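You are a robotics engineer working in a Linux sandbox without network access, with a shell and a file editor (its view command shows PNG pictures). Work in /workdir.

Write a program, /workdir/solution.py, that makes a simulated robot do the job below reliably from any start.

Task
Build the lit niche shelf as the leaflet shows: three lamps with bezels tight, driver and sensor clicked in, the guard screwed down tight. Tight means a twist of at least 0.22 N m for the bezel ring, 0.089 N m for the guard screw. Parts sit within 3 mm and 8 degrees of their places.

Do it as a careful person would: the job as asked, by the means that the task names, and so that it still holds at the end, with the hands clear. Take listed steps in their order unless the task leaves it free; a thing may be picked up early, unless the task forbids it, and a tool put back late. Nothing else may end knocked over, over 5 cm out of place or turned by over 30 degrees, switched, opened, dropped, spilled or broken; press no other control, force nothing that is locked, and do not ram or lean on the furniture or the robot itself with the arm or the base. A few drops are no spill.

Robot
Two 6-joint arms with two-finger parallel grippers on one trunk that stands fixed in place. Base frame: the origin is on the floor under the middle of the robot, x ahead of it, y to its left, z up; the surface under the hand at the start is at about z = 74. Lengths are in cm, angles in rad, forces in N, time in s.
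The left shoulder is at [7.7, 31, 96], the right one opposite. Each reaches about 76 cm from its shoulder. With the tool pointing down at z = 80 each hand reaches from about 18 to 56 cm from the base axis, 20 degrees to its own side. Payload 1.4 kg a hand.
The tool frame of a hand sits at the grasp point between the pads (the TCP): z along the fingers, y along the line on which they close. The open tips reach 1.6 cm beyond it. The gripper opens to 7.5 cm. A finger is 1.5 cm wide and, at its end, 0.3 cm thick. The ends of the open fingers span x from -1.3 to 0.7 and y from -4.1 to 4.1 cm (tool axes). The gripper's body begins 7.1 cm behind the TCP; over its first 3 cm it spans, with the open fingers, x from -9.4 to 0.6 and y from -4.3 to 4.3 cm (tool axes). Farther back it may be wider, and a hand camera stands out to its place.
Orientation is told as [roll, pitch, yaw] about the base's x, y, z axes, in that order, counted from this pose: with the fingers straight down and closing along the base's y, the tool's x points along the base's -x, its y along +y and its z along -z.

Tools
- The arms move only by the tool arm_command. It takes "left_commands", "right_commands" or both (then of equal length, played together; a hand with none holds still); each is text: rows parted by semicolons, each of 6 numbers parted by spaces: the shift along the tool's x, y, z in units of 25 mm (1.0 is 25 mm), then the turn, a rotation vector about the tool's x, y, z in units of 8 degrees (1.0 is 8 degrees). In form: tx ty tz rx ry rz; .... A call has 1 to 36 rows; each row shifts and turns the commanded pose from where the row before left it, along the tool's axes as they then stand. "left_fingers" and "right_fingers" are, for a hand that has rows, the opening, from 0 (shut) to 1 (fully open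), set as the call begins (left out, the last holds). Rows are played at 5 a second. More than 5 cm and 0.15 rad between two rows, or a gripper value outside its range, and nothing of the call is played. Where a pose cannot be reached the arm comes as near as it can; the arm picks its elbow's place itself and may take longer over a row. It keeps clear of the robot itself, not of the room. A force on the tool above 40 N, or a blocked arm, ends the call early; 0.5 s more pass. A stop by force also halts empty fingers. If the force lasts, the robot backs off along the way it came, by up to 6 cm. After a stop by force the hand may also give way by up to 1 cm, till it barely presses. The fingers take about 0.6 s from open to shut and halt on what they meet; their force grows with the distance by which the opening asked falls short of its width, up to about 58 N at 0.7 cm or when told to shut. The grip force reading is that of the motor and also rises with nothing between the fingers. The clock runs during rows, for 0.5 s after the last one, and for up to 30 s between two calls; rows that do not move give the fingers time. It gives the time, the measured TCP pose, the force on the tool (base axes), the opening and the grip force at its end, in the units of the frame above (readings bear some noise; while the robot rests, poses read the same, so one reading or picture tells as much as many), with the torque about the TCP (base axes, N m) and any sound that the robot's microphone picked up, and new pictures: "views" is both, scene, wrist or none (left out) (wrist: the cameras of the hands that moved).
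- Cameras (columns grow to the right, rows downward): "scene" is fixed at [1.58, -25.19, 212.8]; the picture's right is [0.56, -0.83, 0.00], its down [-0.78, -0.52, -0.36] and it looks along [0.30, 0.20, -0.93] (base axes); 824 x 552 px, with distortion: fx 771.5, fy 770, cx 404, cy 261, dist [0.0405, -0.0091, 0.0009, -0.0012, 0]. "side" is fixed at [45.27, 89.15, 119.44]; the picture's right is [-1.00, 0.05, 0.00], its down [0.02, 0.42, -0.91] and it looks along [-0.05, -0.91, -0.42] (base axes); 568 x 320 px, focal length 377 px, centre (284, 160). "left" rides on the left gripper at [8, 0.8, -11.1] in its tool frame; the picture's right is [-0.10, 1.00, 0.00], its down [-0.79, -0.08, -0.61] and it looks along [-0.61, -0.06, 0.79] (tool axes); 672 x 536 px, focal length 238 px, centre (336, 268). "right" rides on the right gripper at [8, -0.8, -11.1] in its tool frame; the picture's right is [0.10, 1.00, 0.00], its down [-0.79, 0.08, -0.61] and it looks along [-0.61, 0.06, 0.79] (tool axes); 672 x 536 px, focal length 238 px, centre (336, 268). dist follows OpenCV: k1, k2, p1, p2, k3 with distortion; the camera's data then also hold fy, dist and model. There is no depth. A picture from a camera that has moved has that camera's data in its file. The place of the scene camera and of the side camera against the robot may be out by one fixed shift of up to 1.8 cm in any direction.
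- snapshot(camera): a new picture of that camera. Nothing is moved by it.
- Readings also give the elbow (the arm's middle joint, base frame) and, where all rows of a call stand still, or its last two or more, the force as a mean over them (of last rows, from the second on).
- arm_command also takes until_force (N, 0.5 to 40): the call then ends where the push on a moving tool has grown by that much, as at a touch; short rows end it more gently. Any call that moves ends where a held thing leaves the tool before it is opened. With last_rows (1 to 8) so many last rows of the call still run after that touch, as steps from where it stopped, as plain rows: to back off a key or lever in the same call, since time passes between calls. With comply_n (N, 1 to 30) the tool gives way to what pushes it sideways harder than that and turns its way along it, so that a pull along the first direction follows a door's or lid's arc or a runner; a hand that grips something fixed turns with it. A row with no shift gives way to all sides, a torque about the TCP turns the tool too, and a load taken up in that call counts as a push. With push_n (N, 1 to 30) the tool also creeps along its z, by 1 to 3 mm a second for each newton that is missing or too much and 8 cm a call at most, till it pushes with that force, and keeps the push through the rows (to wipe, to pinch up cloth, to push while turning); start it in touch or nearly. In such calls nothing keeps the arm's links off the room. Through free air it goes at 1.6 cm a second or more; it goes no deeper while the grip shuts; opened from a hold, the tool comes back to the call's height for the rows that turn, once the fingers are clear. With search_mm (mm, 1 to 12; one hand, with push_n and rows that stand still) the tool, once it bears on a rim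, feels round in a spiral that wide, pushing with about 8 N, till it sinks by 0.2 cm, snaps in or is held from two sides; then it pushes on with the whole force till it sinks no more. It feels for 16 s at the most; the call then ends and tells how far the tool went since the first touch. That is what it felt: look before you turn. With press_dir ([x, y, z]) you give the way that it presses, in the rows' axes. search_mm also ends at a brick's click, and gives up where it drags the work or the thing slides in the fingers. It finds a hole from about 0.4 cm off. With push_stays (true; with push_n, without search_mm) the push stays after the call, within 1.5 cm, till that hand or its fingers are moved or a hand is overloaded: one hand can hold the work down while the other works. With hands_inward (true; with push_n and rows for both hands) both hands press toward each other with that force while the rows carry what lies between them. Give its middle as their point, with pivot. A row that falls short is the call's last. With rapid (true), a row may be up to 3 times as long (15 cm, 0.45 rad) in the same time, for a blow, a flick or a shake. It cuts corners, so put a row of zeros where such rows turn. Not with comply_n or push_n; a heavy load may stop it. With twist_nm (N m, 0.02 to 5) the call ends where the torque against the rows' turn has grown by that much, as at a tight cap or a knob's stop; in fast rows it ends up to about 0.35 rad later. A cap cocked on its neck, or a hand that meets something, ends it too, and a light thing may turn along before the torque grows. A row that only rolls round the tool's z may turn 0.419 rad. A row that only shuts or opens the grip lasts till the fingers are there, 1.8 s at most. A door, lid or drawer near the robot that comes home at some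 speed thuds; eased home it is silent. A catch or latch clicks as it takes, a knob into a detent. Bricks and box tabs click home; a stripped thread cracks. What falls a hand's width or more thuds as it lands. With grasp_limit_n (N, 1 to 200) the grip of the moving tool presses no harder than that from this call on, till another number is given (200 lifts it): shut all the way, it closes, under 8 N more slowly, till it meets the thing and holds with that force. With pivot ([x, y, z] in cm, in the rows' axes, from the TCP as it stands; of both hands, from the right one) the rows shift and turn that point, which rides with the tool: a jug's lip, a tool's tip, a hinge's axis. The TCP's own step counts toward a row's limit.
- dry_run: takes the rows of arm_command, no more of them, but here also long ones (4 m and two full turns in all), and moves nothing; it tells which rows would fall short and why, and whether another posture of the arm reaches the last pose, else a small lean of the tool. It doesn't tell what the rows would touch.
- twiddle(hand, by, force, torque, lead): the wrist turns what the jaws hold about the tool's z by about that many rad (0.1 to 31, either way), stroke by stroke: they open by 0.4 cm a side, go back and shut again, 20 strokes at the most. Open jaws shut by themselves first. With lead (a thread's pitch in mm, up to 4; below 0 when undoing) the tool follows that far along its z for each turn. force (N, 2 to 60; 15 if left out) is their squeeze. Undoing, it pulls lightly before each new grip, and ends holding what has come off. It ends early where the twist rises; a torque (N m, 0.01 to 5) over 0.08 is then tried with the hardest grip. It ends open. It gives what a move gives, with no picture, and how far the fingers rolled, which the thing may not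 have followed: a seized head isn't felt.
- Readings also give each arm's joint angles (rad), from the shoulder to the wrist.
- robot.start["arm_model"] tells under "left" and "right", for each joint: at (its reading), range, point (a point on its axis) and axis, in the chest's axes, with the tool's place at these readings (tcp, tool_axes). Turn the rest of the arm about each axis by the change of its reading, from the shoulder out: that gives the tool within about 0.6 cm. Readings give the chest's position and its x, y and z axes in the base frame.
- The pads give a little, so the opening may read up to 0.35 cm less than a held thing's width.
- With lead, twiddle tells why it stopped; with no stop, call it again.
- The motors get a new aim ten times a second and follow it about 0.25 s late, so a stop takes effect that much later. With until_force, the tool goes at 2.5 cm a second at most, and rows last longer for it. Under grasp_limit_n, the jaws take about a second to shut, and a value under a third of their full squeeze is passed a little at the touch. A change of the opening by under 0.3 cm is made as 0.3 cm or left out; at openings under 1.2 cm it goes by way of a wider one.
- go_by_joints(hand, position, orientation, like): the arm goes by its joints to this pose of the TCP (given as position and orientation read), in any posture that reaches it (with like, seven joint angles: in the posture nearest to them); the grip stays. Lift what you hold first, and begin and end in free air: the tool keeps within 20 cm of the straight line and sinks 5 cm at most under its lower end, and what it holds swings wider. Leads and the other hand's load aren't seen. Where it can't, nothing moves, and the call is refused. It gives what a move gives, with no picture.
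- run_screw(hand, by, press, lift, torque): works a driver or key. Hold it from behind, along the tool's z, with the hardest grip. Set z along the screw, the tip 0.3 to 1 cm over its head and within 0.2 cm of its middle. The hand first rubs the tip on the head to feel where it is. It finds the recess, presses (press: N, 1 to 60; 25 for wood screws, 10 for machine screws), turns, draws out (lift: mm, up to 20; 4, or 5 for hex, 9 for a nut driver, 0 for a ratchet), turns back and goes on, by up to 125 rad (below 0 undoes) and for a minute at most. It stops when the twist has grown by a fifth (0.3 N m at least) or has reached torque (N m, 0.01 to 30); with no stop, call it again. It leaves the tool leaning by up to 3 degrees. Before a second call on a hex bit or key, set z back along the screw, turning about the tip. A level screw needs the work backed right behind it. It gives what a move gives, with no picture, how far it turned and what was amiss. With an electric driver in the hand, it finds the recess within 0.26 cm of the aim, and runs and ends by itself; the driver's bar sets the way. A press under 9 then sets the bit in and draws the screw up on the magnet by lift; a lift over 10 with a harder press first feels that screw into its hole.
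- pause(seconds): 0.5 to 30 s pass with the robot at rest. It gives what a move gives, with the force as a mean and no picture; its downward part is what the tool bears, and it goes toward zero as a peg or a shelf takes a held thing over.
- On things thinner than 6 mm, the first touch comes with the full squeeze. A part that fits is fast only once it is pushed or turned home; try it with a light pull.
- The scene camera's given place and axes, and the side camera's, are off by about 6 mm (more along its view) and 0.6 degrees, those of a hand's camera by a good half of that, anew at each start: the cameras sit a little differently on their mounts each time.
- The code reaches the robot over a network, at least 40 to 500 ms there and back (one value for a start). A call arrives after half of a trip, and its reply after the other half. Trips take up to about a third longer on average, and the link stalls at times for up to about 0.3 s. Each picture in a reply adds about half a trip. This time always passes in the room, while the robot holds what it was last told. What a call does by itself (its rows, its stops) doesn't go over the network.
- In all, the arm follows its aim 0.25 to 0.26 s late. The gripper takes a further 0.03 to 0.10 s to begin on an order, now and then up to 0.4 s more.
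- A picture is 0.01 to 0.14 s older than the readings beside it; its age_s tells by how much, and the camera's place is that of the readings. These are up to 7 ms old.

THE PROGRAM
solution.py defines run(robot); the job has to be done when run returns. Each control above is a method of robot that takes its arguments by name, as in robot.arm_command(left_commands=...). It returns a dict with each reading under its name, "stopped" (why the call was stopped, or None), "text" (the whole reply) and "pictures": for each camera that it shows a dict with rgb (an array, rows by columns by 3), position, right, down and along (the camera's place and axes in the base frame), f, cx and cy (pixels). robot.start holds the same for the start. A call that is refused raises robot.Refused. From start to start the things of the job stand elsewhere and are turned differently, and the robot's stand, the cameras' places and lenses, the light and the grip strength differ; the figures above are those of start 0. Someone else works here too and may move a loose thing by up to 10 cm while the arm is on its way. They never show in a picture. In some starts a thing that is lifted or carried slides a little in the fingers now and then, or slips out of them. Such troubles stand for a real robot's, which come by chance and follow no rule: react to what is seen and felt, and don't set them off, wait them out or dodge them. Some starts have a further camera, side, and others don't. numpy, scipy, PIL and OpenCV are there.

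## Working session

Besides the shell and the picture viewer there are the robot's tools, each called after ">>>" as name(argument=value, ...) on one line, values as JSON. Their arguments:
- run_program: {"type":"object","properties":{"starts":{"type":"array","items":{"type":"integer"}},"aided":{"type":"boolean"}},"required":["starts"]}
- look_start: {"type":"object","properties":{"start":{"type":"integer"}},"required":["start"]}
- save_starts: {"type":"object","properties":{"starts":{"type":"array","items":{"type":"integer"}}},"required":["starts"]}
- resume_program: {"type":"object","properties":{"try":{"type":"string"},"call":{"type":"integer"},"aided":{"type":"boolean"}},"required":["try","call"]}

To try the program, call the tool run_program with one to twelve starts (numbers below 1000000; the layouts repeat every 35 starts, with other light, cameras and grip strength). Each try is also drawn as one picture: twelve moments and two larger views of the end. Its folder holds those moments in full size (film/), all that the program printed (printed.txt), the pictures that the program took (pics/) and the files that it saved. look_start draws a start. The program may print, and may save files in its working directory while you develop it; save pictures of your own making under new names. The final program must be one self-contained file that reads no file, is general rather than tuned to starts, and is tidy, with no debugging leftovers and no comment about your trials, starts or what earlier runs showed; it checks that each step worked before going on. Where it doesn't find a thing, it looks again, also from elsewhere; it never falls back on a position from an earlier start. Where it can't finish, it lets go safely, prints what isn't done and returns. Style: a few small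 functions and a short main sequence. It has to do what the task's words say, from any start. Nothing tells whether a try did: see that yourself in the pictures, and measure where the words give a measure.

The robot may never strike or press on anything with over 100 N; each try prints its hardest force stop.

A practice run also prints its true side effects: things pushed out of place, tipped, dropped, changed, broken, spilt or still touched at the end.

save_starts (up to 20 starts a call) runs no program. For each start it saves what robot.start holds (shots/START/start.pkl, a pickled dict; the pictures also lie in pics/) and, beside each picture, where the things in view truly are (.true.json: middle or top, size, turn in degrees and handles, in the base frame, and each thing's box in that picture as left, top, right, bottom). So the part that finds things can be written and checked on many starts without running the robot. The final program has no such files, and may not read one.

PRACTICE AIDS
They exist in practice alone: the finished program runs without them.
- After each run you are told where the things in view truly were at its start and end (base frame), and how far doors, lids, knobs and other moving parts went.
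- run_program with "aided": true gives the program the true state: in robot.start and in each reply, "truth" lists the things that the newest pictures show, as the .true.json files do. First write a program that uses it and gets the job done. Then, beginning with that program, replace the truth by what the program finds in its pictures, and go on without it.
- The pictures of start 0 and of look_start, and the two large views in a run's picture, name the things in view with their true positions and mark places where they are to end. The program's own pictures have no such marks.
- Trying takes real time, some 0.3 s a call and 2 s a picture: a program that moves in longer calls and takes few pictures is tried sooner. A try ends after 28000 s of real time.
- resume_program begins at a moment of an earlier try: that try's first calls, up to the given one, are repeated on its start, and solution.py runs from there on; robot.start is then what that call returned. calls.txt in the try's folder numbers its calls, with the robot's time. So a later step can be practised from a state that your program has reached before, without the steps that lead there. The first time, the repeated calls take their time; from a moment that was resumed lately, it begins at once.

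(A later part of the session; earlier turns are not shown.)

View /workdir/v/a.png

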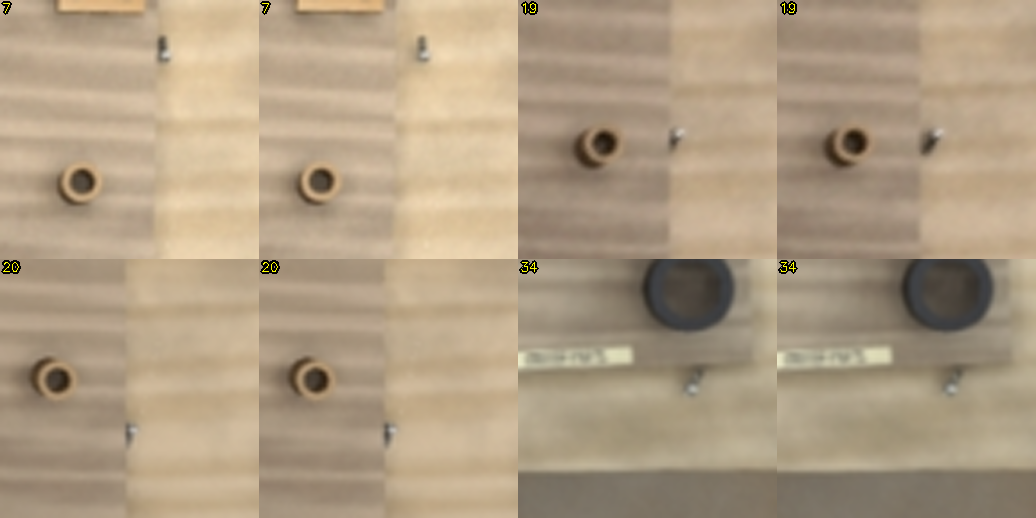

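```bash
cd /workdir; wc -l src/*; cat src/i_skills.py
```

```text
   188 src/a_geom.py
   180 src/b_vision.py
   210 src/c_models.py
   249 src/d_arm.py
   150 src/e_scene.py
   176 src/f_rig.py
   212 src/g_parts.py
   128 src/h_plan.py
   482 src/i_skills.py
   134 src/j_main.py
  2109 total


# ---------------------------------------------------------------- finding, taking and putting down

def side_by_side(arm, T, width):
    """Pictures from left and right of a pose of the tool. As the hand doesn't turn, they tell heights well."""
    for side in (-1, 1):
        arm.travel(arm.within_reach(move(*3.5 * side * T[:3, 1] * [1, 1, 0]) @ T, 0.2), width=width)
        yield arm.look()


def examine_screw(rig, arm, guess):
    """A screw near this guess as two pictures show it, with its score."""
    sights, point = [], guess.middle
    for view in side_by_side(arm, arm.viewpoint(point), OPEN):
        sights.append((view.eye, spot_screw(view, np.r_[point[:2], rig.surface(point)], 1.4 if sights else 2.4)))
        score, T = max(sights[-1][1], key=lambda match: match[0])
        trace("picture", "examine", arm, view, Part(SCREW, T))
        point = Part(SCREW, T).middle
        if score < 0.3:
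            return score, Part(SCREW, T)
    scores = np.mean([[score for score, _ in matches] for _, matches in sights], 0)
    part = Part(SCREW, None)
    for eye, matches in sights:
        part.pose = matches[np.argmax(scores)][1]
        settle(rig, part, eye)
    return scores.max(), part


def examine_part(rig, arm, guess):
    """A part near this guess as one picture shows it, with its score."""
    arm.travel(arm.viewpoint(guess.middle), width=OPEN)
    kind, view, foot = guess.kind, arm.look(), np.r_[guess.middle[:2], rig.surface(guess.middle)]
    fit = search_part(view, kind, kind.resting(move(), foot) if kind is SENSOR else guess.pose)
    score, part = fit.share, Part(kind, fit.pose)
    if kind is SENSOR:
        match, T = spot_sensor(view, foot)
        if match > 0.87:
            score, part.pose = match, T
        settle(rig, part, view.eye)
    trace("picture", "examine", arm, view, part)
    return score, part


def examine(rig, guess):
    """Have a close look at a place where a part may be; gives the part, or None."""
    kind, arm = guess.kind, rig.use(rig.nearest(guess.middle))
    score, part = (examine_screw if kind is SCREW else examine_part)(rig, arm, guess)
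    trace("examine", kind.name, arm.side, guess.middle, round(score, 2), part.middle - guess.middle, "tilt", np.degrees(tilt_of(part.pose)).round())
    done = any(other.kind is kind and norm(other.middle - part.middle) < 1.5 for other in rig.on_shelf())
    if kind is not SCREW:
        return part if score > 0.71 and not done else None
    in_cup = norm((carry(rig.trays[1], SENSOR_CUP) - part.middle)[:2]) < 1.3    # the empty cup looks like a screw's head
    return part if score > (0.47 if rig.surface(part.middle) == SHELF_TOP else 0.39) and not done and not in_cup else None


def find(rig, kind):
    """A loose part of a kind, seen from close by. Those that were missed before come last."""
    for closely in (False, True):
        rig.survey(closely)
        guesses = [part for part in rig.strays + rig.loose if part.kind is kind]
        for guess in sorted(guesses, key=lambda part: sum(part.distance(T[:3, 3]) < 2 for T in rig.misses) // 2):
            rig.strays = [part for part in rig.strays if part is not guess]
            part = examine(rig, guess)
            if part:
                return part
    raise Trouble(f"no loose {kind.name} is in sight")


def follow(rig, arm, part, view, reach):
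    """Correct the pose of a part by this picture."""
    trace("picture", "high" if reach > 1 else "hover", arm, view, part)
    part.pose = rig.sight_shelf(arm, view) if part.kind is SHELF else track(view, part, reach)
    if part.kind.lying:
        settle(rig, part, view.eye)


def approach(rig, arm, part, grasp):
    """Bring the open fingers just over a part, looking at it on the way."""
    kind, part.sightings = part.kind, []
    high = raised(part.pose @ grasp, kind.depth + 4 + 7 * kind.lying * max(-(part.pose @ grasp)[2, 0], 0) / 1.4)
    if kind.lying:
        for view in side_by_side(arm, high, opening(kind)):
            follow(rig, arm, part, view, 1.4)
        arm.travel(raised(part.pose @ grasp, 3))
    else:
        arm.travel(arm.within_reach(high), width=opening(kind))
        follow(rig, arm, part, arm.look(), 1.4)
    arm.rehearse(raised(part.pose @ grasp, kind.depth + 0.7), within=0.1, tries=2)
    if kind is not SHELF and not kind.lying:
        follow(rig, arm, part, arm.look(), 0.6)


def pick(rig, arm, part, grasp):
    """Take a part; gives whether it sits in the fingers as planned."""
    kind = part.kind
    rig.misses.append(part.pose @ grasp)
    rig.strays = [part] * (kind is not SHELF) + rig.strays
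    approach(rig, rig.use(arm), part, grasp)
    goal, grazing = part.pose @ grasp, kind is SCREW and part.pose[2, 2] < 0.9
    miss = arm.lower(raised(goal, -0.45 * grazing), kind.depth + 0.7 + 0.45 * grazing)
    trace("lowered", miss * [10, 10, 10, 57, 57, 57])
    if miss[2] > 0.2 and not grazing:
        arm.send([arm.aim_at(raised(goal, -min(miss[2], 0.5)))], rest=1)
    if (arm.pose - goal)[2, 3] > 0.5:
        raise Trouble(f"the fingers met something beside the {kind.name}")
    goal = raised(goal, (arm.pose - goal)[2, 3] * grazing)
    held = move(*carry(inv(arm.pose), goal[:3, 3]) * [1, 0, 1]) @ inv(grasp)
    arm.shut(45 if kind in (SCREW, SHELF) else 30)
    trace("shut", arm.width, arm.squeeze)
    firm = abs(arm.width - kind.width) < 0.2 + 0.02 * kind.width
    if not firm and not (kind is SCREW and arm.width > 0.25):
        raise Trouble(f"the fingers did not get the {kind.name}")
    arm.load, arm.weight = Part(kind, held), kind.weight
    rig.strays = [other for other in rig.strays if other is not part]
    rig.misses.pop()
    on_head = kind is SCREW and not grazing and part.pose[2, 3] < rig.surface(part.middle) + 1.15
    return firm and not on_head


def check_hold(arm):
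    if not arm.holds:
        raise Trouble(f"the {arm.load.kind.name} slipped out of the fingers")


def let_go(rig, arm):
    """Open the fingers and go up; gives the part where it should now be."""
    part = Part(arm.load.kind, arm.pose @ arm.load.pose)
    arm.load, arm.weight = None, 0.0
    rig.strays.insert(0, part)
    arm.press(0)
    arm.open(opening(part.kind))
    arm.straight(arm.within_reach(raised(arm.pose, part.kind.depth + 2.5)), step=1.0)
    return part


def put(rig, arm, T=None):
    """Put the load down in this pose, or else at a free place nearby, if need be tilted as it is held."""
    kind = arm.load.kind
    if T is None:
        ground, held = Ground(rig), arm.pose @ arm.load.pose
        points = ground.free_places(kind, held[:3, 3])
        proper = [T for point in points for T in rests(kind, point)]
        anyhow = [kind.resting(turn(a * Z) @ move(*-held[:3, 3]) @ held, point) for point in points for a in span(PI, PI / 6)]
        cost = costs(arm, ground, np.reshape(proper + anyhow, (-1, 4, 4)) @ inv(arm.load.pose), opening(kind))
        cost[len(proper):] += 10
        if np.isinf(cost).all():
            raise Trouble(f"there is no place for the {kind.name}")
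        T = (proper + anyhow)[np.argmin(cost)]
    arm.straight(arm.within_reach(raised(arm.pose, 2)), step=1.0)
    arm.travel(raised(T @ inv(arm.load.pose), 3))
    check_hold(arm)
    arm.lower(raised(T @ inv(arm.load.pose), -0.4), 1.0)
    let_go(rig, arm)


def shove(rig, ground, height, ways):
    """Push something of this height with the shut fingertips; gives how far they went.

    Each of the `ways` to choose from has a cost, the point on the ground where the fingers meet the thing, and a shift.
    """
    turns = np.array([hand_at(0 * Z, yaw, tilt) @ turn(roll * Z) for yaw in np.arange(24) * PI / 12
                      for tilt in (0, 0.3, 0.6, 0.8, 0.95, 1.07) for roll in np.arange(-3, 4) * PI / 6])
    tips, options = carry_all(turns, fingertips()), []
    lowest = tips[..., 2].min(1)
    for cost, point, shift in ways:
        way, starts = shift / norm(shift), turns.copy()
        weights = np.exp(tips @ way / 0.1) * (tips[..., 2] < lowest[:, None] + 0.8 * height)
        leading = (tips * weights[..., None]).sum(1) / weights.sum(1)[:, None]
        starts[:, :3, 3] = point - 0.8 * way - np.c_[leading[:, :2], lowest]
        for arm in rig.arms:
            total = cost + sum(costs(arm, ground, T, 0, 0.6) for T in (starts, move(*shift + 0.5 * Z) @ starts)) / 3
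            options.append((total.min(), arm, starts[np.argmin(total)], shift + 0.8 * way))
    total, arm, start, shift = min(options, key=lambda option: option[0], default=(np.inf,) * 4)
    if np.isinf(total):
        raise Unreachable("no hand reaches far enough")
    trace("shove", arm.side, start[:3, 3], shift, total.round(1), "tilt", np.degrees(PI - tilt_of(start)).round(), "lean", np.degrees(np.arcsin(start[2, 1])).round())
    rig.use(arm).travel(arm.within_reach(raised(start, height + 2), 0.05), width=0, grasp_limit_n=12)
    arm.rehearse(raised(start, height + 0.5), within=0.2, tries=1)
    trace("shove down", 10 * arm.lower(raised(start, -0.6), height + 1.1)[:3])
    arm.straight(move(*shift) @ raised(start, -0.6), step=0.5, rest=1)
    trace("shove end", 10 * (arm.pose - move(*shift) @ start)[:3, 3])
    arm.straight(arm.within_reach(raised(arm.pose, 3), 0.05))
    return shift


def rake(rig, part):
    """Push a part that the hands can't take well toward a better place."""
    kind, ground, ways = part.kind, Ground(rig, part), []
    outline = carry(part.pose, kind.outline())
    foot = np.r_[part.middle[:2], rig.surface(part.middle)]

    def badness(shift):
        remote = abs(norm(abs((foot + shift)[:2]) - [6, 30]) - 38)
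        return max(remote, 12) + 2 * max(0, kind.radius + 2.5 - sample(ground.room, cells(foot + shift)))

    for way in arc(0 * Z, 1, Z, 24)[:, :3]:
        behind = foot + way * ((outline - foot) @ way).min()
        for length in (2, 4, 6)[:2 if kind is SCREW else 3]:
            swept = outline + np.arange(0.5, length + 0.6, 0.5)[:, None, None] * way
            uphill = (ground.under(swept).max(1) > max(foot[2] + 0.4, ground.under(outline).max())).any()
            gain = badness(0 * way) - badness(length * way)
            if gain > 0.7 and not uphill and carry(inv(rig.edge), swept)[..., 0].min() > 2:
                ways.append((length - 3 * gain, behind, length * way))
    rig.misses.append(part.pose)
    top = outline[:, 2].max() - foot[2]
    try:
        shift = shove(rig, ground, top, ways)
    except Unreachable:  # with no finger behind it, it may yet come along with a finger on its top
        shift = shove(rig, ground, 0.2, [(cost, foot + top * Z + 0.8 * shift / norm(shift), shift) for cost, _, shift in ways])
    rig.strays.insert(0, Part(kind, move(*0.7 * shift) @ part.pose))


def open_corner(rig, part):
    """If a screw lies in the corner between the table and a tray, push that tray aside; gives whether it did."""
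    if part.kind is not SCREW or any(part.distance(point) < 3.5 for point in rig.corners):
        return False
    for n, tray in enumerate(rig.trays):
        at = carry(inv(tray), part.middle)
        if at[2] < 0.1 and gap(tray, TRAY, part.middle) < 1.5:
            axis = np.argmax(abs(at[:2]) - TRAY)
            out, along = np.sign(at[axis]) * np.eye(3)[axis], np.eye(3)[1 - axis]
            ways = [(abs(x) / 5, carry(tray, (TRAY[axis] + 0.4) * out + x * along - 0.8 * Z), -3.5 * tray[:3, :3] @ out)
                    for x in span(10, 1) if 3 < abs(x - at[1 - axis]) < 7]
            rig.corners.append(part.middle)
            with suppress(Unreachable):
                rig.trays[n] = move(*0.5 * shove(rig, Ground(rig, part), 0.9, ways)) @ tray
                rig.strays.insert(0, part)
                return True
    return False


# ---------------------------------------------------------------- fitting

def sight(rig, arm, seat):
    """Look at the load and the shelf; gives the pose of the tool at which the load would be in its seat."""
    view = arm.look()
    check_hold(arm)
    trace("picture", "sight", arm, view, Part(arm.load.kind, arm.pose @ arm.load.pose))
    arm.load.pose = track_load(view, arm.pose, arm.load)
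    return rig.sight_shelf(arm, view) @ seat @ inv(arm.load.pose)


def off_seat(arm, goal):
    """How far the load is over its seat and beside it, and how far it leans."""
    here, there = arm.pose @ arm.load.pose, goal @ arm.load.pose
    trace("off seat", (here - there)[:3, 3] * 10, step_of(inv(there) @ here)[3:] * 57)
    return (here - there)[2, 3], norm((here - there)[:2, 3]), norm(step_of(inv(there) @ here)[3:5])


def wiggle(arm, goal, radius, twist):
    """Slide the load round in a spiral while it bears on the rim."""
    part, t = goal @ arm.load.pose, np.arange(1, 25) / 24
    path = [move(*radius * min(k + 0.3, 1) * np.array([np.cos(6 * PI * k), np.sin(6 * PI * k), 0]))
            @ part @ turn(twist * np.sin(10 * PI * k) * Z) @ inv(arm.load.pose) for k in t]
    arm.send([arm.aim_at(T) for T in path + [goal]], rest=1)


def bring(rig, arm, seat):
    """Carry the load over a seat; gives the seat, turned as is best for the hand and as high as the load stays at first."""
    kind = arm.load.kind
    seats = likes(kind, raised(seat, kind.short))
    seat = seats[np.argmin(fitting_costs(rig, arm, Ground(rig), rig.shelf @ seats @ inv(arm.load.pose), kind))]
    arm.straight(arm.within_reach(raised(arm.pose, 2)), step=1.0)
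    arm.travel(raised(rig.shelf @ seat @ inv(arm.load.pose), kind.entry - kind.short + 1.5))
    return seat


NUDGES = 0.13 * np.array([[0, 0], [0, 0], [1, 0], [-1, 0], [0, 1], [0, -1]])


def insert(rig, arm, seat):
    """Bring the load down into its seat."""
    kind, goal = arm.load.kind, sight(rig, arm, seat)
    rim = kind.entry - kind.short
    for k, nudge in enumerate(NUDGES):
        arm.rehearse(raised(goal, rim + 0.5))
        goal = sight(rig, arm, seat)
        aim = move(*goal[:3, :2] @ nudge) @ raised(goal, -0.25)
        arm.lower(aim, rim + 0.55)
        if off_seat(arm, goal)[0] > 0.2:
            wiggle(arm, aim, 0.3, 0.03 * bool(kind.ways))
        goal = sight(rig, arm, seat)
        height, aside, lean = off_seat(arm, goal)
        if (height < 0.3 and lean < 0.07) or (k > 0 and height < rim - 0.5 and aside < 0.2):
            return
    raise Trouble(f"the {kind.name} does not go in")


def insert_screw(rig, arm, seat):
    """Tap the screw on the guard's tab, then where the hole should be, till it sinks deeper than on the tab."""
    goal, heights = sight(rig, arm, seat), []
    ways = np.c_[np.cross(goal[:3, 1], Z), goal[:3, 1]] * [[1], [1], [0]]
    for nudge in [[0, 0.5], *NUDGES, [0.26, 0], [-0.26, 0]]:
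        arm.rehearse(raised(move(*ways @ nudge) @ goal, 0.9), tries=2)
        goal = sight(rig, arm, seat)
        arm.lower(raised(move(*ways @ nudge) @ goal, -0.5), 1.4)
        heights.append(off_seat(arm, sight(rig, arm, seat))[0])
        if heights[-1] < heights[0] - 0.13:
            return
    raise Trouble("the guard screw does not go in")


def check_seat(rig, arm, kind, seat, over=0.0):
    """See that a part sits in its seat, or this far over it."""
    view = arm.look()
    want = rig.sight_shelf(arm, view, Part(kind, rig.shelf @ raised(seat, over))) @ raised(seat, over)
    view.pose = arm.pose @ arm.mount
    trace("picture", "check", arm, view, Part(kind, want))
    T = track(view, Part(kind, want), 0.6)
    shift, turned = on_level(view, T[:3, 3], want[2, 3]) - want[:3, 3], step_of(inv(want) @ T)[3:]
    trace("check", kind.name, shift * 10, (T - want)[2, 3] * 10, turned * 57)
    if norm(shift) > (0.2 if kind in (SCREW, MODULE) else 0.3) or norm(turned) > 0.12:
        raise Trouble(f"the {kind.name} does not sit right")


def click_in(rig, part):
    """Press a part home with the shut fingers."""
    kind, seat, offset = part.kind, part.pose, 3.0 * X * (part.kind is DRIVER)
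    point = carry(rig.shelf @ raised(seat, kind.short), offset)
    arm = rig.use(rig.nearest(point))
    way = point[:2] - arm.shoulder
    hand = hand_at(1.55 * Z, np.arctan2(way[1], way[0]))
    arm.travel(raised(move(*point) @ hand, 2.5), width=0, grasp_limit_n=12)
    goal = move(*carry(rig.sight_shelf(arm, arm.look()) @ raised(seat, kind.short), offset)) @ hand
    arm.rehearse(raised(goal, 0.6))
    arm.lower(raised(goal, -0.3), 0.4)
    arm.clicked = False
    for force in (8, 15, 21, 26, 30, 34, 38, 41, 44, 47, 50):
        arm.press(force, goal)
        trace("press", force, (arm.pose - goal)[:3, 3] * 10, arm.reply[arm.side + "_contact_force"], arm.clicked)
        if arm.clicked:
            break
    arm.press(0, goal)
    arm.straight(raised(goal, 3), width=OPEN)
    if not arm.clicked:
        raise Trouble(f"the {kind.name} does not click in")
    check_seat(rig, arm, kind, seat)


def longest_stroke(rig, point, yaws):
    """The arm that can turn the farthest over a point without a break, and the yaws of that turn."""
    poses = np.array([hand_at(point, yaw) for yaw in yaws])
    for spare in (0.11, 0.05):
        runs = []
        for arm in sorted(rig.arms, key=lambda arm: norm(point[:2] - arm.shoulder)):
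            good = np.flatnonzero((arm.margins(poses) - [0, 0, spare, spare - 0.05, 0, 0.1, 0]).min(-1) > 0.04)
            runs += [(arm, yaws[run[:27]]) for run in np.split(good, np.flatnonzero(np.diff(good) > 1) + 1)]
        arm, run = max(runs, key=lambda run: len(run[1]))
        if len(run) > 8:
            return arm, run
    raise Trouble("no hand can turn there")


class Wrench:
    """A hand that turns a ring or a screw clockwise, stroke by stroke. Its fingertips go to `tips` in the shelf's frame."""

    def __init__(self, rig, part, tips, yaws, width):
        self.rig, self.part, self.tool, self.width = rig, part, tips + 1.55 * Z, width
        self.arm, self.yaws = longest_stroke(rig, carry(rig.shelf, self.tool), yaws)
        self.strokes, self.twists = 0, []
        rig.use(self.arm).travel(hand_at(carry(rig.shelf, self.tool + 3 * Z), np.median(self.yaws)), width=width)
        self.centre()
        self.engage()

    def centre(self):
        """Look where the shelf is now, as it may slide."""
        covered = Part(self.part.kind, self.rig.shelf @ raised(self.part.pose, self.part.kind.short))
        view = self.arm.look()
        self.point = carry(self.rig.sight_shelf(self.arm, view, covered), self.tool)
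        trace("picture", "centre", self.arm, view, covered)
        trace("centre", self.arm.side, len(self.yaws), self.point * 10, np.degrees(yaw_of(self.rig.shelf)).round(1))

    def engage(self):
        start = hand_at(self.point, self.yaws[0])
        self.arm.travel(raised(start, 3), width=self.width)
        self.arm.rehearse(raised(start, 2.1), within=0.1, tries=2)
        self.arm.lower(start, 2.1)

    def aims(self, yaws, push=0.0):
        return np.array([self.arm.aim_at(hand_at(self.point, yaw), push) for yaw in yaws])

    def leave(self):
        self.arm.straight(raised(self.arm.pose, 4), step=1.0)

    def come_back(self, done):
        """Roll back with open fingers. The wrist's lean, which would stick where the grip left it, runs in from one side."""
        arm = self.arm
        for _ in range(3):
            aims = self.aims(np.r_[self.yaws[done:0:-1], self.yaws[0] - [0.06, 0.02, 0, 0]])
            aims[:, 4] -= np.linspace(0.035, 0, len(aims))
            arm.send(aims)
            miss, done = arm.pose[:2, 3] - self.point[:2], 3
            arm.bias[:2] = np.clip(arm.bias[:2] - 0.5 * miss, -0.4, 0.4)
            trace("    back", miss * 10)
            if norm(miss) < 0.25:
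                return
        raise Stopped("the fingers do not come back round the part")

    @property
    def tight(self):
        """Whether the twist, which bends the wrist, has twice been well over that of the free thread."""
        return self.part.kind is BEZEL and len(self.twists) > 1 and min(self.twists[-2:]) > min(np.median(self.twists), 0.15) + 0.28

    def turn(self, push, freely):
        """Turn with shut fingers; after `freely` rad in small steps, till the part is tight."""
        arm, fast = self.arm, self.yaws[self.yaws[0] - self.yaws <= max(freely, 0)]
        for yaws in [fast, *np.arange(fast[-1] - 0.065, self.yaws[-1] - 0.01, -0.065)[:, None]]:
            arm.send(self.aims(yaws, push))
            self.twists.append(STIFFNESS[5] * (arm.q - arm.aim)[5] * arm.sign)
            if self.tight:
                break
        trace("     end", round(self.yaws[0] - yaws[-1], 1), arm.width, arm.squeeze, (arm.pose[:3, 3] - self.point) * 10, "twists", np.round(100 * np.array(self.twists[-14 if len(fast) < len(self.yaws) else -1:])).astype(int))

    def stroke(self, grip, push, freely=np.inf):
        """Grip, turn, let go and come back."""
        arm, kind = self.arm, self.part.kind
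        arm.shut(grip)
        trace("stroke", round(self.part.turned, 1), arm.width, arm.squeeze, (arm.pose[:3, 3] - self.point) * 10)
        if abs(arm.width - kind.width) > 0.25:
            raise Trouble(f"the fingers did not get the {kind.name}")
        with suppress(Stopped):
            self.turn(push, freely)
        yaw, smooth = yaw_of(arm.pose @ DOWN), not arm.reply["stopped"] and norm(arm.pose[:2, 3] - self.point[:2]) < 0.6
        done = int(np.argmin(abs(wrap(self.yaws - yaw))))
        self.part.turned, self.strokes = self.part.turned + self.yaws[0] - self.yaws[done], self.strokes + 1
        if self.strokes > 60:
            raise Trouble(f"the {kind.name} does not turn")
        with suppress(Stopped):
            arm.send(self.aims([yaw, yaw]), width=self.width)
            if self.tight:
                return
            if smooth and self.strokes % 2 == 0:
                self.centre()
            if smooth:
                return self.come_back(done)
        self.leave()
        self.centre()
        self.engage()


def tighten_bezel(rig, part):
    """Turn the ring on till it is tight. Its thread has a little over two and a half turns at the least."""
    wrench = Wrench(rig, part, carry(part.pose, -1.2 * Z), np.arange(3.4, -3.4, -0.13), 7.4)
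    while not wrench.tight:
        if part.turned > 27:
            raise Trouble("the bezel ring does not get tight")
        felt = wrench.twists and wrench.twists[-1] > 0.4
        wrench.stroke(26, 8, 0 if felt else 15.5 - part.turned)
    wrench.leave()
    check_seat(rig, wrench.arm, BEZEL, part.pose)


def standing_out(wrench):
    """How far a screw's head stands over its seat, as the shut fingers feel it against the guard's top."""
    arm, rig, head = wrench.arm, wrench.rig, wrench.part.pose[:3, 3]
    top = np.r_[POCKET[:2] + 0.65 * (head - POCKET)[:2], GUARD.seats[0][2, 3]]
    yaw = np.median(wrench.yaws)
    wrench.leave()
    arm.travel(hand_at(carry(rig.shelf, head + 4 * Z), yaw), width=0, grasp_limit_n=12)
    shelf = rig.sight_shelf(arm, arm.look())
    high, level = (arm.feel(hand_at(carry(shelf, point + 1.55 * Z), yaw), over) for point, over in ((head, 1.0), (top, 0.3)))
    trace("standing", 10 * high, 10 * level)
    arm.straight(raised(arm.pose, 2))
    wrench.engage()
    return high - level


def tighten_screw(rig, part):
    """Turn the screw down with the fingertips, and on till they slip on its head."""
    out = np.sign(part.pose[0, 3] - POCKET[0])
    facing = wrap(yaw_of(rig.shelf) + PI * (out < 0))
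    wrench = Wrench(rig, part, carry(part.pose, [0.1 * out, 0, -0.5]), facing - span(1.7, 0.13), 1.3)
    goal, standing = 36, 1.0
    for _ in range(4):
        while part.turned < goal:
            wrench.stroke(45, 2)
        if abs(standing) < 0.25:
            return wrench.leave()
        standing = standing_out(wrench)
        goal = part.turned + 36 * max(standing, 0) + 9
    raise Trouble("the guard screw does not go down")
```

```bash
cd /workdir; cat src/j_main.py; cat y0.py y5.py b.sh
```

```text
# ---------------------------------------------------------------- the job

def clear_hand(rig, arm):
    """Bring a hand into free air, and put down what it still holds."""
    if arm.load and not arm.holds:
        lost = Part(arm.load.kind, arm.pose @ arm.load.pose)
        rig.strays.insert(0, Part(lost.kind, lost.kind.resting(turn(yaw_of(lost.pose) * Z), np.r_[lost.middle[:2], rig.surface(lost.middle)])))
        arm.load, arm.weight = None, 0.0
    if arm.load and arm.load.kind is SHELF:
        arm.straight(raised(arm.pose, SHELF_TOP - 0.5 - (arm.pose @ arm.load.pose)[2, 3]), step=0.5, rest=2)
        let_go(rig, arm)
    if not arm.load:
        arm.open(min(arm.width + 1.5, OPEN))
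    with suppress(Stopped):
        arm.straight(arm.within_reach(raised(arm.pose, 4)), step=1.0)
    arm.jump(arm.aloft(arm.pose))
    if arm.load:
        put(rig, arm)


def recover(rig):
    """After trouble: have both hands empty and parked, and see whether the shelf has moved."""
    for _ in range(3):
        try:
            for arm in rig.arms:
                if not arm.parked:
                    clear_hand(rig, arm)
            return rig.refind_shelf()
        except MISHAPS as trouble:
            trace("TROUBLE in recovery", trouble)


def shelf_goal(rig):
    """Where both arms reach all of the shelf: near the table's edge, between the trays."""
    middle = (rig.trays[0][1, 3] + rig.trays[1][1, 3]) / 2
    edge = carry(rig.edge, middle * Y)[0]
    yaw = -PI / 2 if edge < 26 and abs(wrap(yaw_of(rig.shelf) + PI / 2)) < 0.8 else PI / 2
    return move(max(min(edge + 9, 38), edge + 7.3, 32), middle, SHELF_TOP) @ turn(yaw * Z)


def make_room(rig, goal):
    """Set aside the parts that lie where the shelf is to go."""
    room, shelf = Part(SHELF, goal), Part(SHELF, rig.shelf)

    def in_the_way(part):
        return part and room.distance(part.middle) < max(part.kind.radius + 0.8, 3.2) and shelf.distance(part.middle) > 0

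    for _ in range(10):
        rig.survey()
        guesses = rig.likely() + [part for part in rig.loose if part.kind is SCREW][2:]
        part = next(filter(in_the_way, (examine(rig, guess) for guess in filter(in_the_way, guesses))), None)
        if part is None:
            return
        rig.bare &= room.distance(GRID) > 3
        fetch(rig, part, None)
    raise Trouble("there is no room for the shelf")


def move_shelf(rig):
    goal, shelf = shelf_goal(rig), Part(SHELF, rig.shelf)
    trace("goal", goal[:3, 3], yaw_of(goal), "from", shelf.pose[:3, 3], yaw_of(shelf.pose))
    make_room(rig, goal)
    arm, grasp, _, _ = plan(rig, shelf, goal)
    pick(rig, arm, shelf, grasp)
    path = np.array([between(shelf.pose, goal, t) for t in np.linspace(0, 1, 25)])
    underside = shifted(move(), span(15, 1), span(8.5, 0.85))[:, :3, 3]
    lift = Ground(rig, shelf).under(carry_all(path, underside)).max() - TABLE + 1.2
    arm.send([arm.aim_at(raised(path[0], z) @ inv(arm.load.pose)) for z in np.linspace(0, lift, 6)], rest=1)
    trace("lifted", lift, arm.width, arm.reply[arm.side + "_contact_force"], (arm.pose @ arm.load.pose - path[0])[:3, 3])
    check_hold(arm)
    arm.send([arm.aim_at(raised(T, lift) @ inv(arm.load.pose)) for T in path])
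    check_hold(arm)
    trace("set down", arm.lower(raised(goal, -0.5) @ inv(arm.load.pose), lift))
    rig.put_shelf(let_go(rig, arm).pose, 1.0, 0.05)
    rig.study_shelf()


def already_in(rig, part, seat):
    """The seat, turned as the part is, if the part that was just examined sits in it; else None."""
    seat = min(likes(part.kind, seat), key=lambda T: norm(step_of(inv(rig.shelf @ T) @ part.pose)[3:]))
    if norm((rig.shelf @ raised(seat, part.kind.short) - part.pose)[:3, 3]) < 0.7:
        with suppress(Trouble):
            check_seat(rig, rig.nearest(part.middle), part.kind, seat, part.kind.short)
            return seat


def fetch(rig, part, seat):
    """Gives the arm that holds the part ready for its seat, or None if the part could only be brought to a better place."""
    if open_corner(rig, part):
        return None
    try:
        arm, grasp, stage, risk = plan(rig, part, seat)
    except Unreachable:
        return rake(rig, part)
    if risk > 6 and norm(part.middle[:2] - arm.shoulder) > 60:
        with suppress(Unreachable):
            return rake(rig, part)
    return arm if pick(rig, arm, part, grasp) and stage is None else put(rig, arm, stage)


def install(rig, arm, seat):
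    """Put the load into a seat; gives the seat, turned as the part is."""
    kind, seat = arm.load.kind, bring(rig, arm, seat)
    (insert_screw if kind is SCREW else insert)(rig, arm, seat)
    let_go(rig, arm)
    check_seat(rig, arm, kind, raised(seat, -kind.short), kind.short)
    rig.strays.pop(0)
    return raised(seat, -kind.short)


def seat_part(rig, kind, seat):
    """Find a part and bring it to its seat, if need be by way of the table."""
    for _ in range(8):
        part = find(rig, kind)
        pose = already_in(rig, part, seat)
        if pose is None and (arm := fetch(rig, part, rig.shelf @ seat)):
            pose = install(rig, arm, seat)
        if pose is not None:
            return rig.fitted.append(Part(kind, pose))
    raise Trouble(f"the {kind.name} can't be taken the right way up")


def persist(rig, step, *arguments, tries=6):
    """Do a step, trying again after trouble."""
    for left in reversed(range(tries)):
        try:
            return step(rig, *arguments)
        except MISHAPS as trouble:
            trace("TROUBLE", trouble)
            recover(rig)
            if not left:
                raise
LAYOUTS = {(49.8, -0.9): 0, (36.1, 4.7): 1, (43.2, 0.5): 2, (43.4, 1.5): 3, (46.4, 7.1): 4, (58.1, -3.7): 5, (52.9, 12.1): 6, (44.6, 12.7): 7, (45.8, -0.8): 8, (49.2, 6.3): 9, (48.4, 3.6): 10, (56.2, 0.5): 11, (50.9, 11.3): 12, (41.2, 2.7): 13, (42.4, 3.4): 14, (52.6, -4.4): 15, (33.7, 4.5): 16, (53.5, 4.7): 17, (35.1, -5.3): 18, (52.5, 0.0): 19, (48.5, 9.6): 20, (49.9, 8.3): 21, (54.2, 0.5): 22, (41.8, -5.0): 23, (54.1, 13.1): 24, (48.2, 1.5): 25, (48.7, 5.5): 26, (53.3, 7.3): 27, (50.0, 6.0): 28, (46.4, 9.4): 29, (48.2, -7.0): 30, (52.3, 4.7): 31, (45.3, 3.9): 32, (47.8, -2.7): 33, (56.2, -4.0): 34}
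def layout(robot):
    c = next(t for t in robot.start['truth'] if t['name'] == 'niche shelf')['centre'][:2]
    return LAYOUTS[min(LAYOUTS, key=lambda k: norm(np.array(k) - c))]
def now(rig): return max(arm.reply['time_s'] for arm in rig.arms)
def stage(rig, name, step, *a, **k):
    t = now(rig); say('=====', name, 'at', round(t), time.strftime('%H:%M:%S'), 'cpu', round(time.process_time()))
    try: persist(rig, step, *a, **k); say('##', name, 'OK', round(now(rig) - t)); return True
    except MISHAPS as e: say('##', name, 'FAILED', e); return False
def job(robot, kinds, most=3, tries=4):
    rig = Rig(robot); RIG.append(rig); dead = set()
    persist(rig, Rig.calibrate)
    if not stage(rig, 'shelf', move_shelf, tries=3): return
    for kind in kinds:
        for n, seat in enumerate(kind.seats[:most]):
            place = tuple(seat[:2, 3])
            if place in dead: continue
            if stage(rig, f'{kind.name.split()[-1]}{n}', seat_part, kind, seat, tries=tries):
                if kind.short and kind is not SCREW: stage(rig, 'fix', tighten_bezel if kind is BEZEL else click_in, rig.fitted[-1], tries=3)
            elif kind in (DRIVER, GUARD): return
            else: dead.add(place)
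    for part in rig.fitted:
        if part.kind is SCREW: stage(rig, 'fix', tighten_screw, part, tries=3)
    rig.use(None); say('=====', 'end', 'at', round(now(rig)), time.strftime('%H:%M:%S'), 'cpu', round(time.process_time()))
LAYOUTS = {(49.8, -0.9): 0, (36.1, 4.7): 1, (43.2, 0.5): 2, (43.4, 1.5): 3, (46.4, 7.1): 4, (58.1, -3.7): 5, (52.9, 12.1): 6, (44.6, 12.7): 7, (45.8, -0.8): 8, (49.2, 6.3): 9, (48.4, 3.6): 10, (56.2, 0.5): 11, (50.9, 11.3): 12, (41.2, 2.7): 13, (42.4, 3.4): 14, (52.6, -4.4): 15, (33.7, 4.5): 16, (53.5, 4.7): 17, (35.1, -5.3): 18, (52.5, 0.0): 19, (48.5, 9.6): 20, (49.9, 8.3): 21, (54.2, 0.5): 22, (41.8, -5.0): 23, (54.1, 13.1): 24, (48.2, 1.5): 25, (48.7, 5.5): 26, (53.3, 7.3): 27, (50.0, 6.0): 28, (46.4, 9.4): 29, (48.2, -7.0): 30, (52.3, 4.7): 31, (45.3, 3.9): 32, (47.8, -2.7): 33, (56.2, -4.0): 34}
def layout(robot):
    c = next(t for t in robot.start['truth'] if t['name'] == 'niche shelf')['centre'][:2]
    return LAYOUTS[min(LAYOUTS, key=lambda k: norm(np.array(k) - c))]
def now(rig): return max(arm.reply['time_s'] for arm in rig.arms)
def stage(rig, name, step, *a, **k):
    t = now(rig); say('=====', name, 'at', round(t), time.strftime('%H:%M:%S'), 'cpu', round(time.process_time()))
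    try: persist(rig, step, *a, **k); say('##', name, 'OK', round(now(rig) - t)); return True
    except MISHAPS as e: say('##', name, 'FAILED', e); return False
def job(robot, kinds, most=3, tries=4):
    rig = Rig(robot); RIG.append(rig); dead = set()
    persist(rig, Rig.calibrate)
    if not stage(rig, 'shelf', move_shelf, tries=3): return
    for kind in kinds:
        for n, seat in enumerate(kind.seats[:most]):
            place = tuple(seat[:2, 3])
            if place in dead: continue
            if stage(rig, f'{kind.name.split()[-1]}{n}', seat_part, kind, seat, tries=tries):
                if kind.short and kind is not SCREW: stage(rig, 'fix', tighten_bezel if kind is BEZEL else click_in, rig.fitted[-1], tries=3)
            elif kind in (DRIVER, GUARD): return
            else: dead.add(place)
    for part in rig.fitted:
        if part.kind is SCREW: stage(rig, 'fix', tighten_screw, part, tries=3)
    rig.use(None); say('=====', 'end', 'at', round(now(rig)), time.strftime('%H:%M:%S'), 'cpu', round(time.process_time()))
def run(robot): job(robot, PARTS)
#!/bin/bash
cd /workdir && python3 build.py "$1" $2 $3
```

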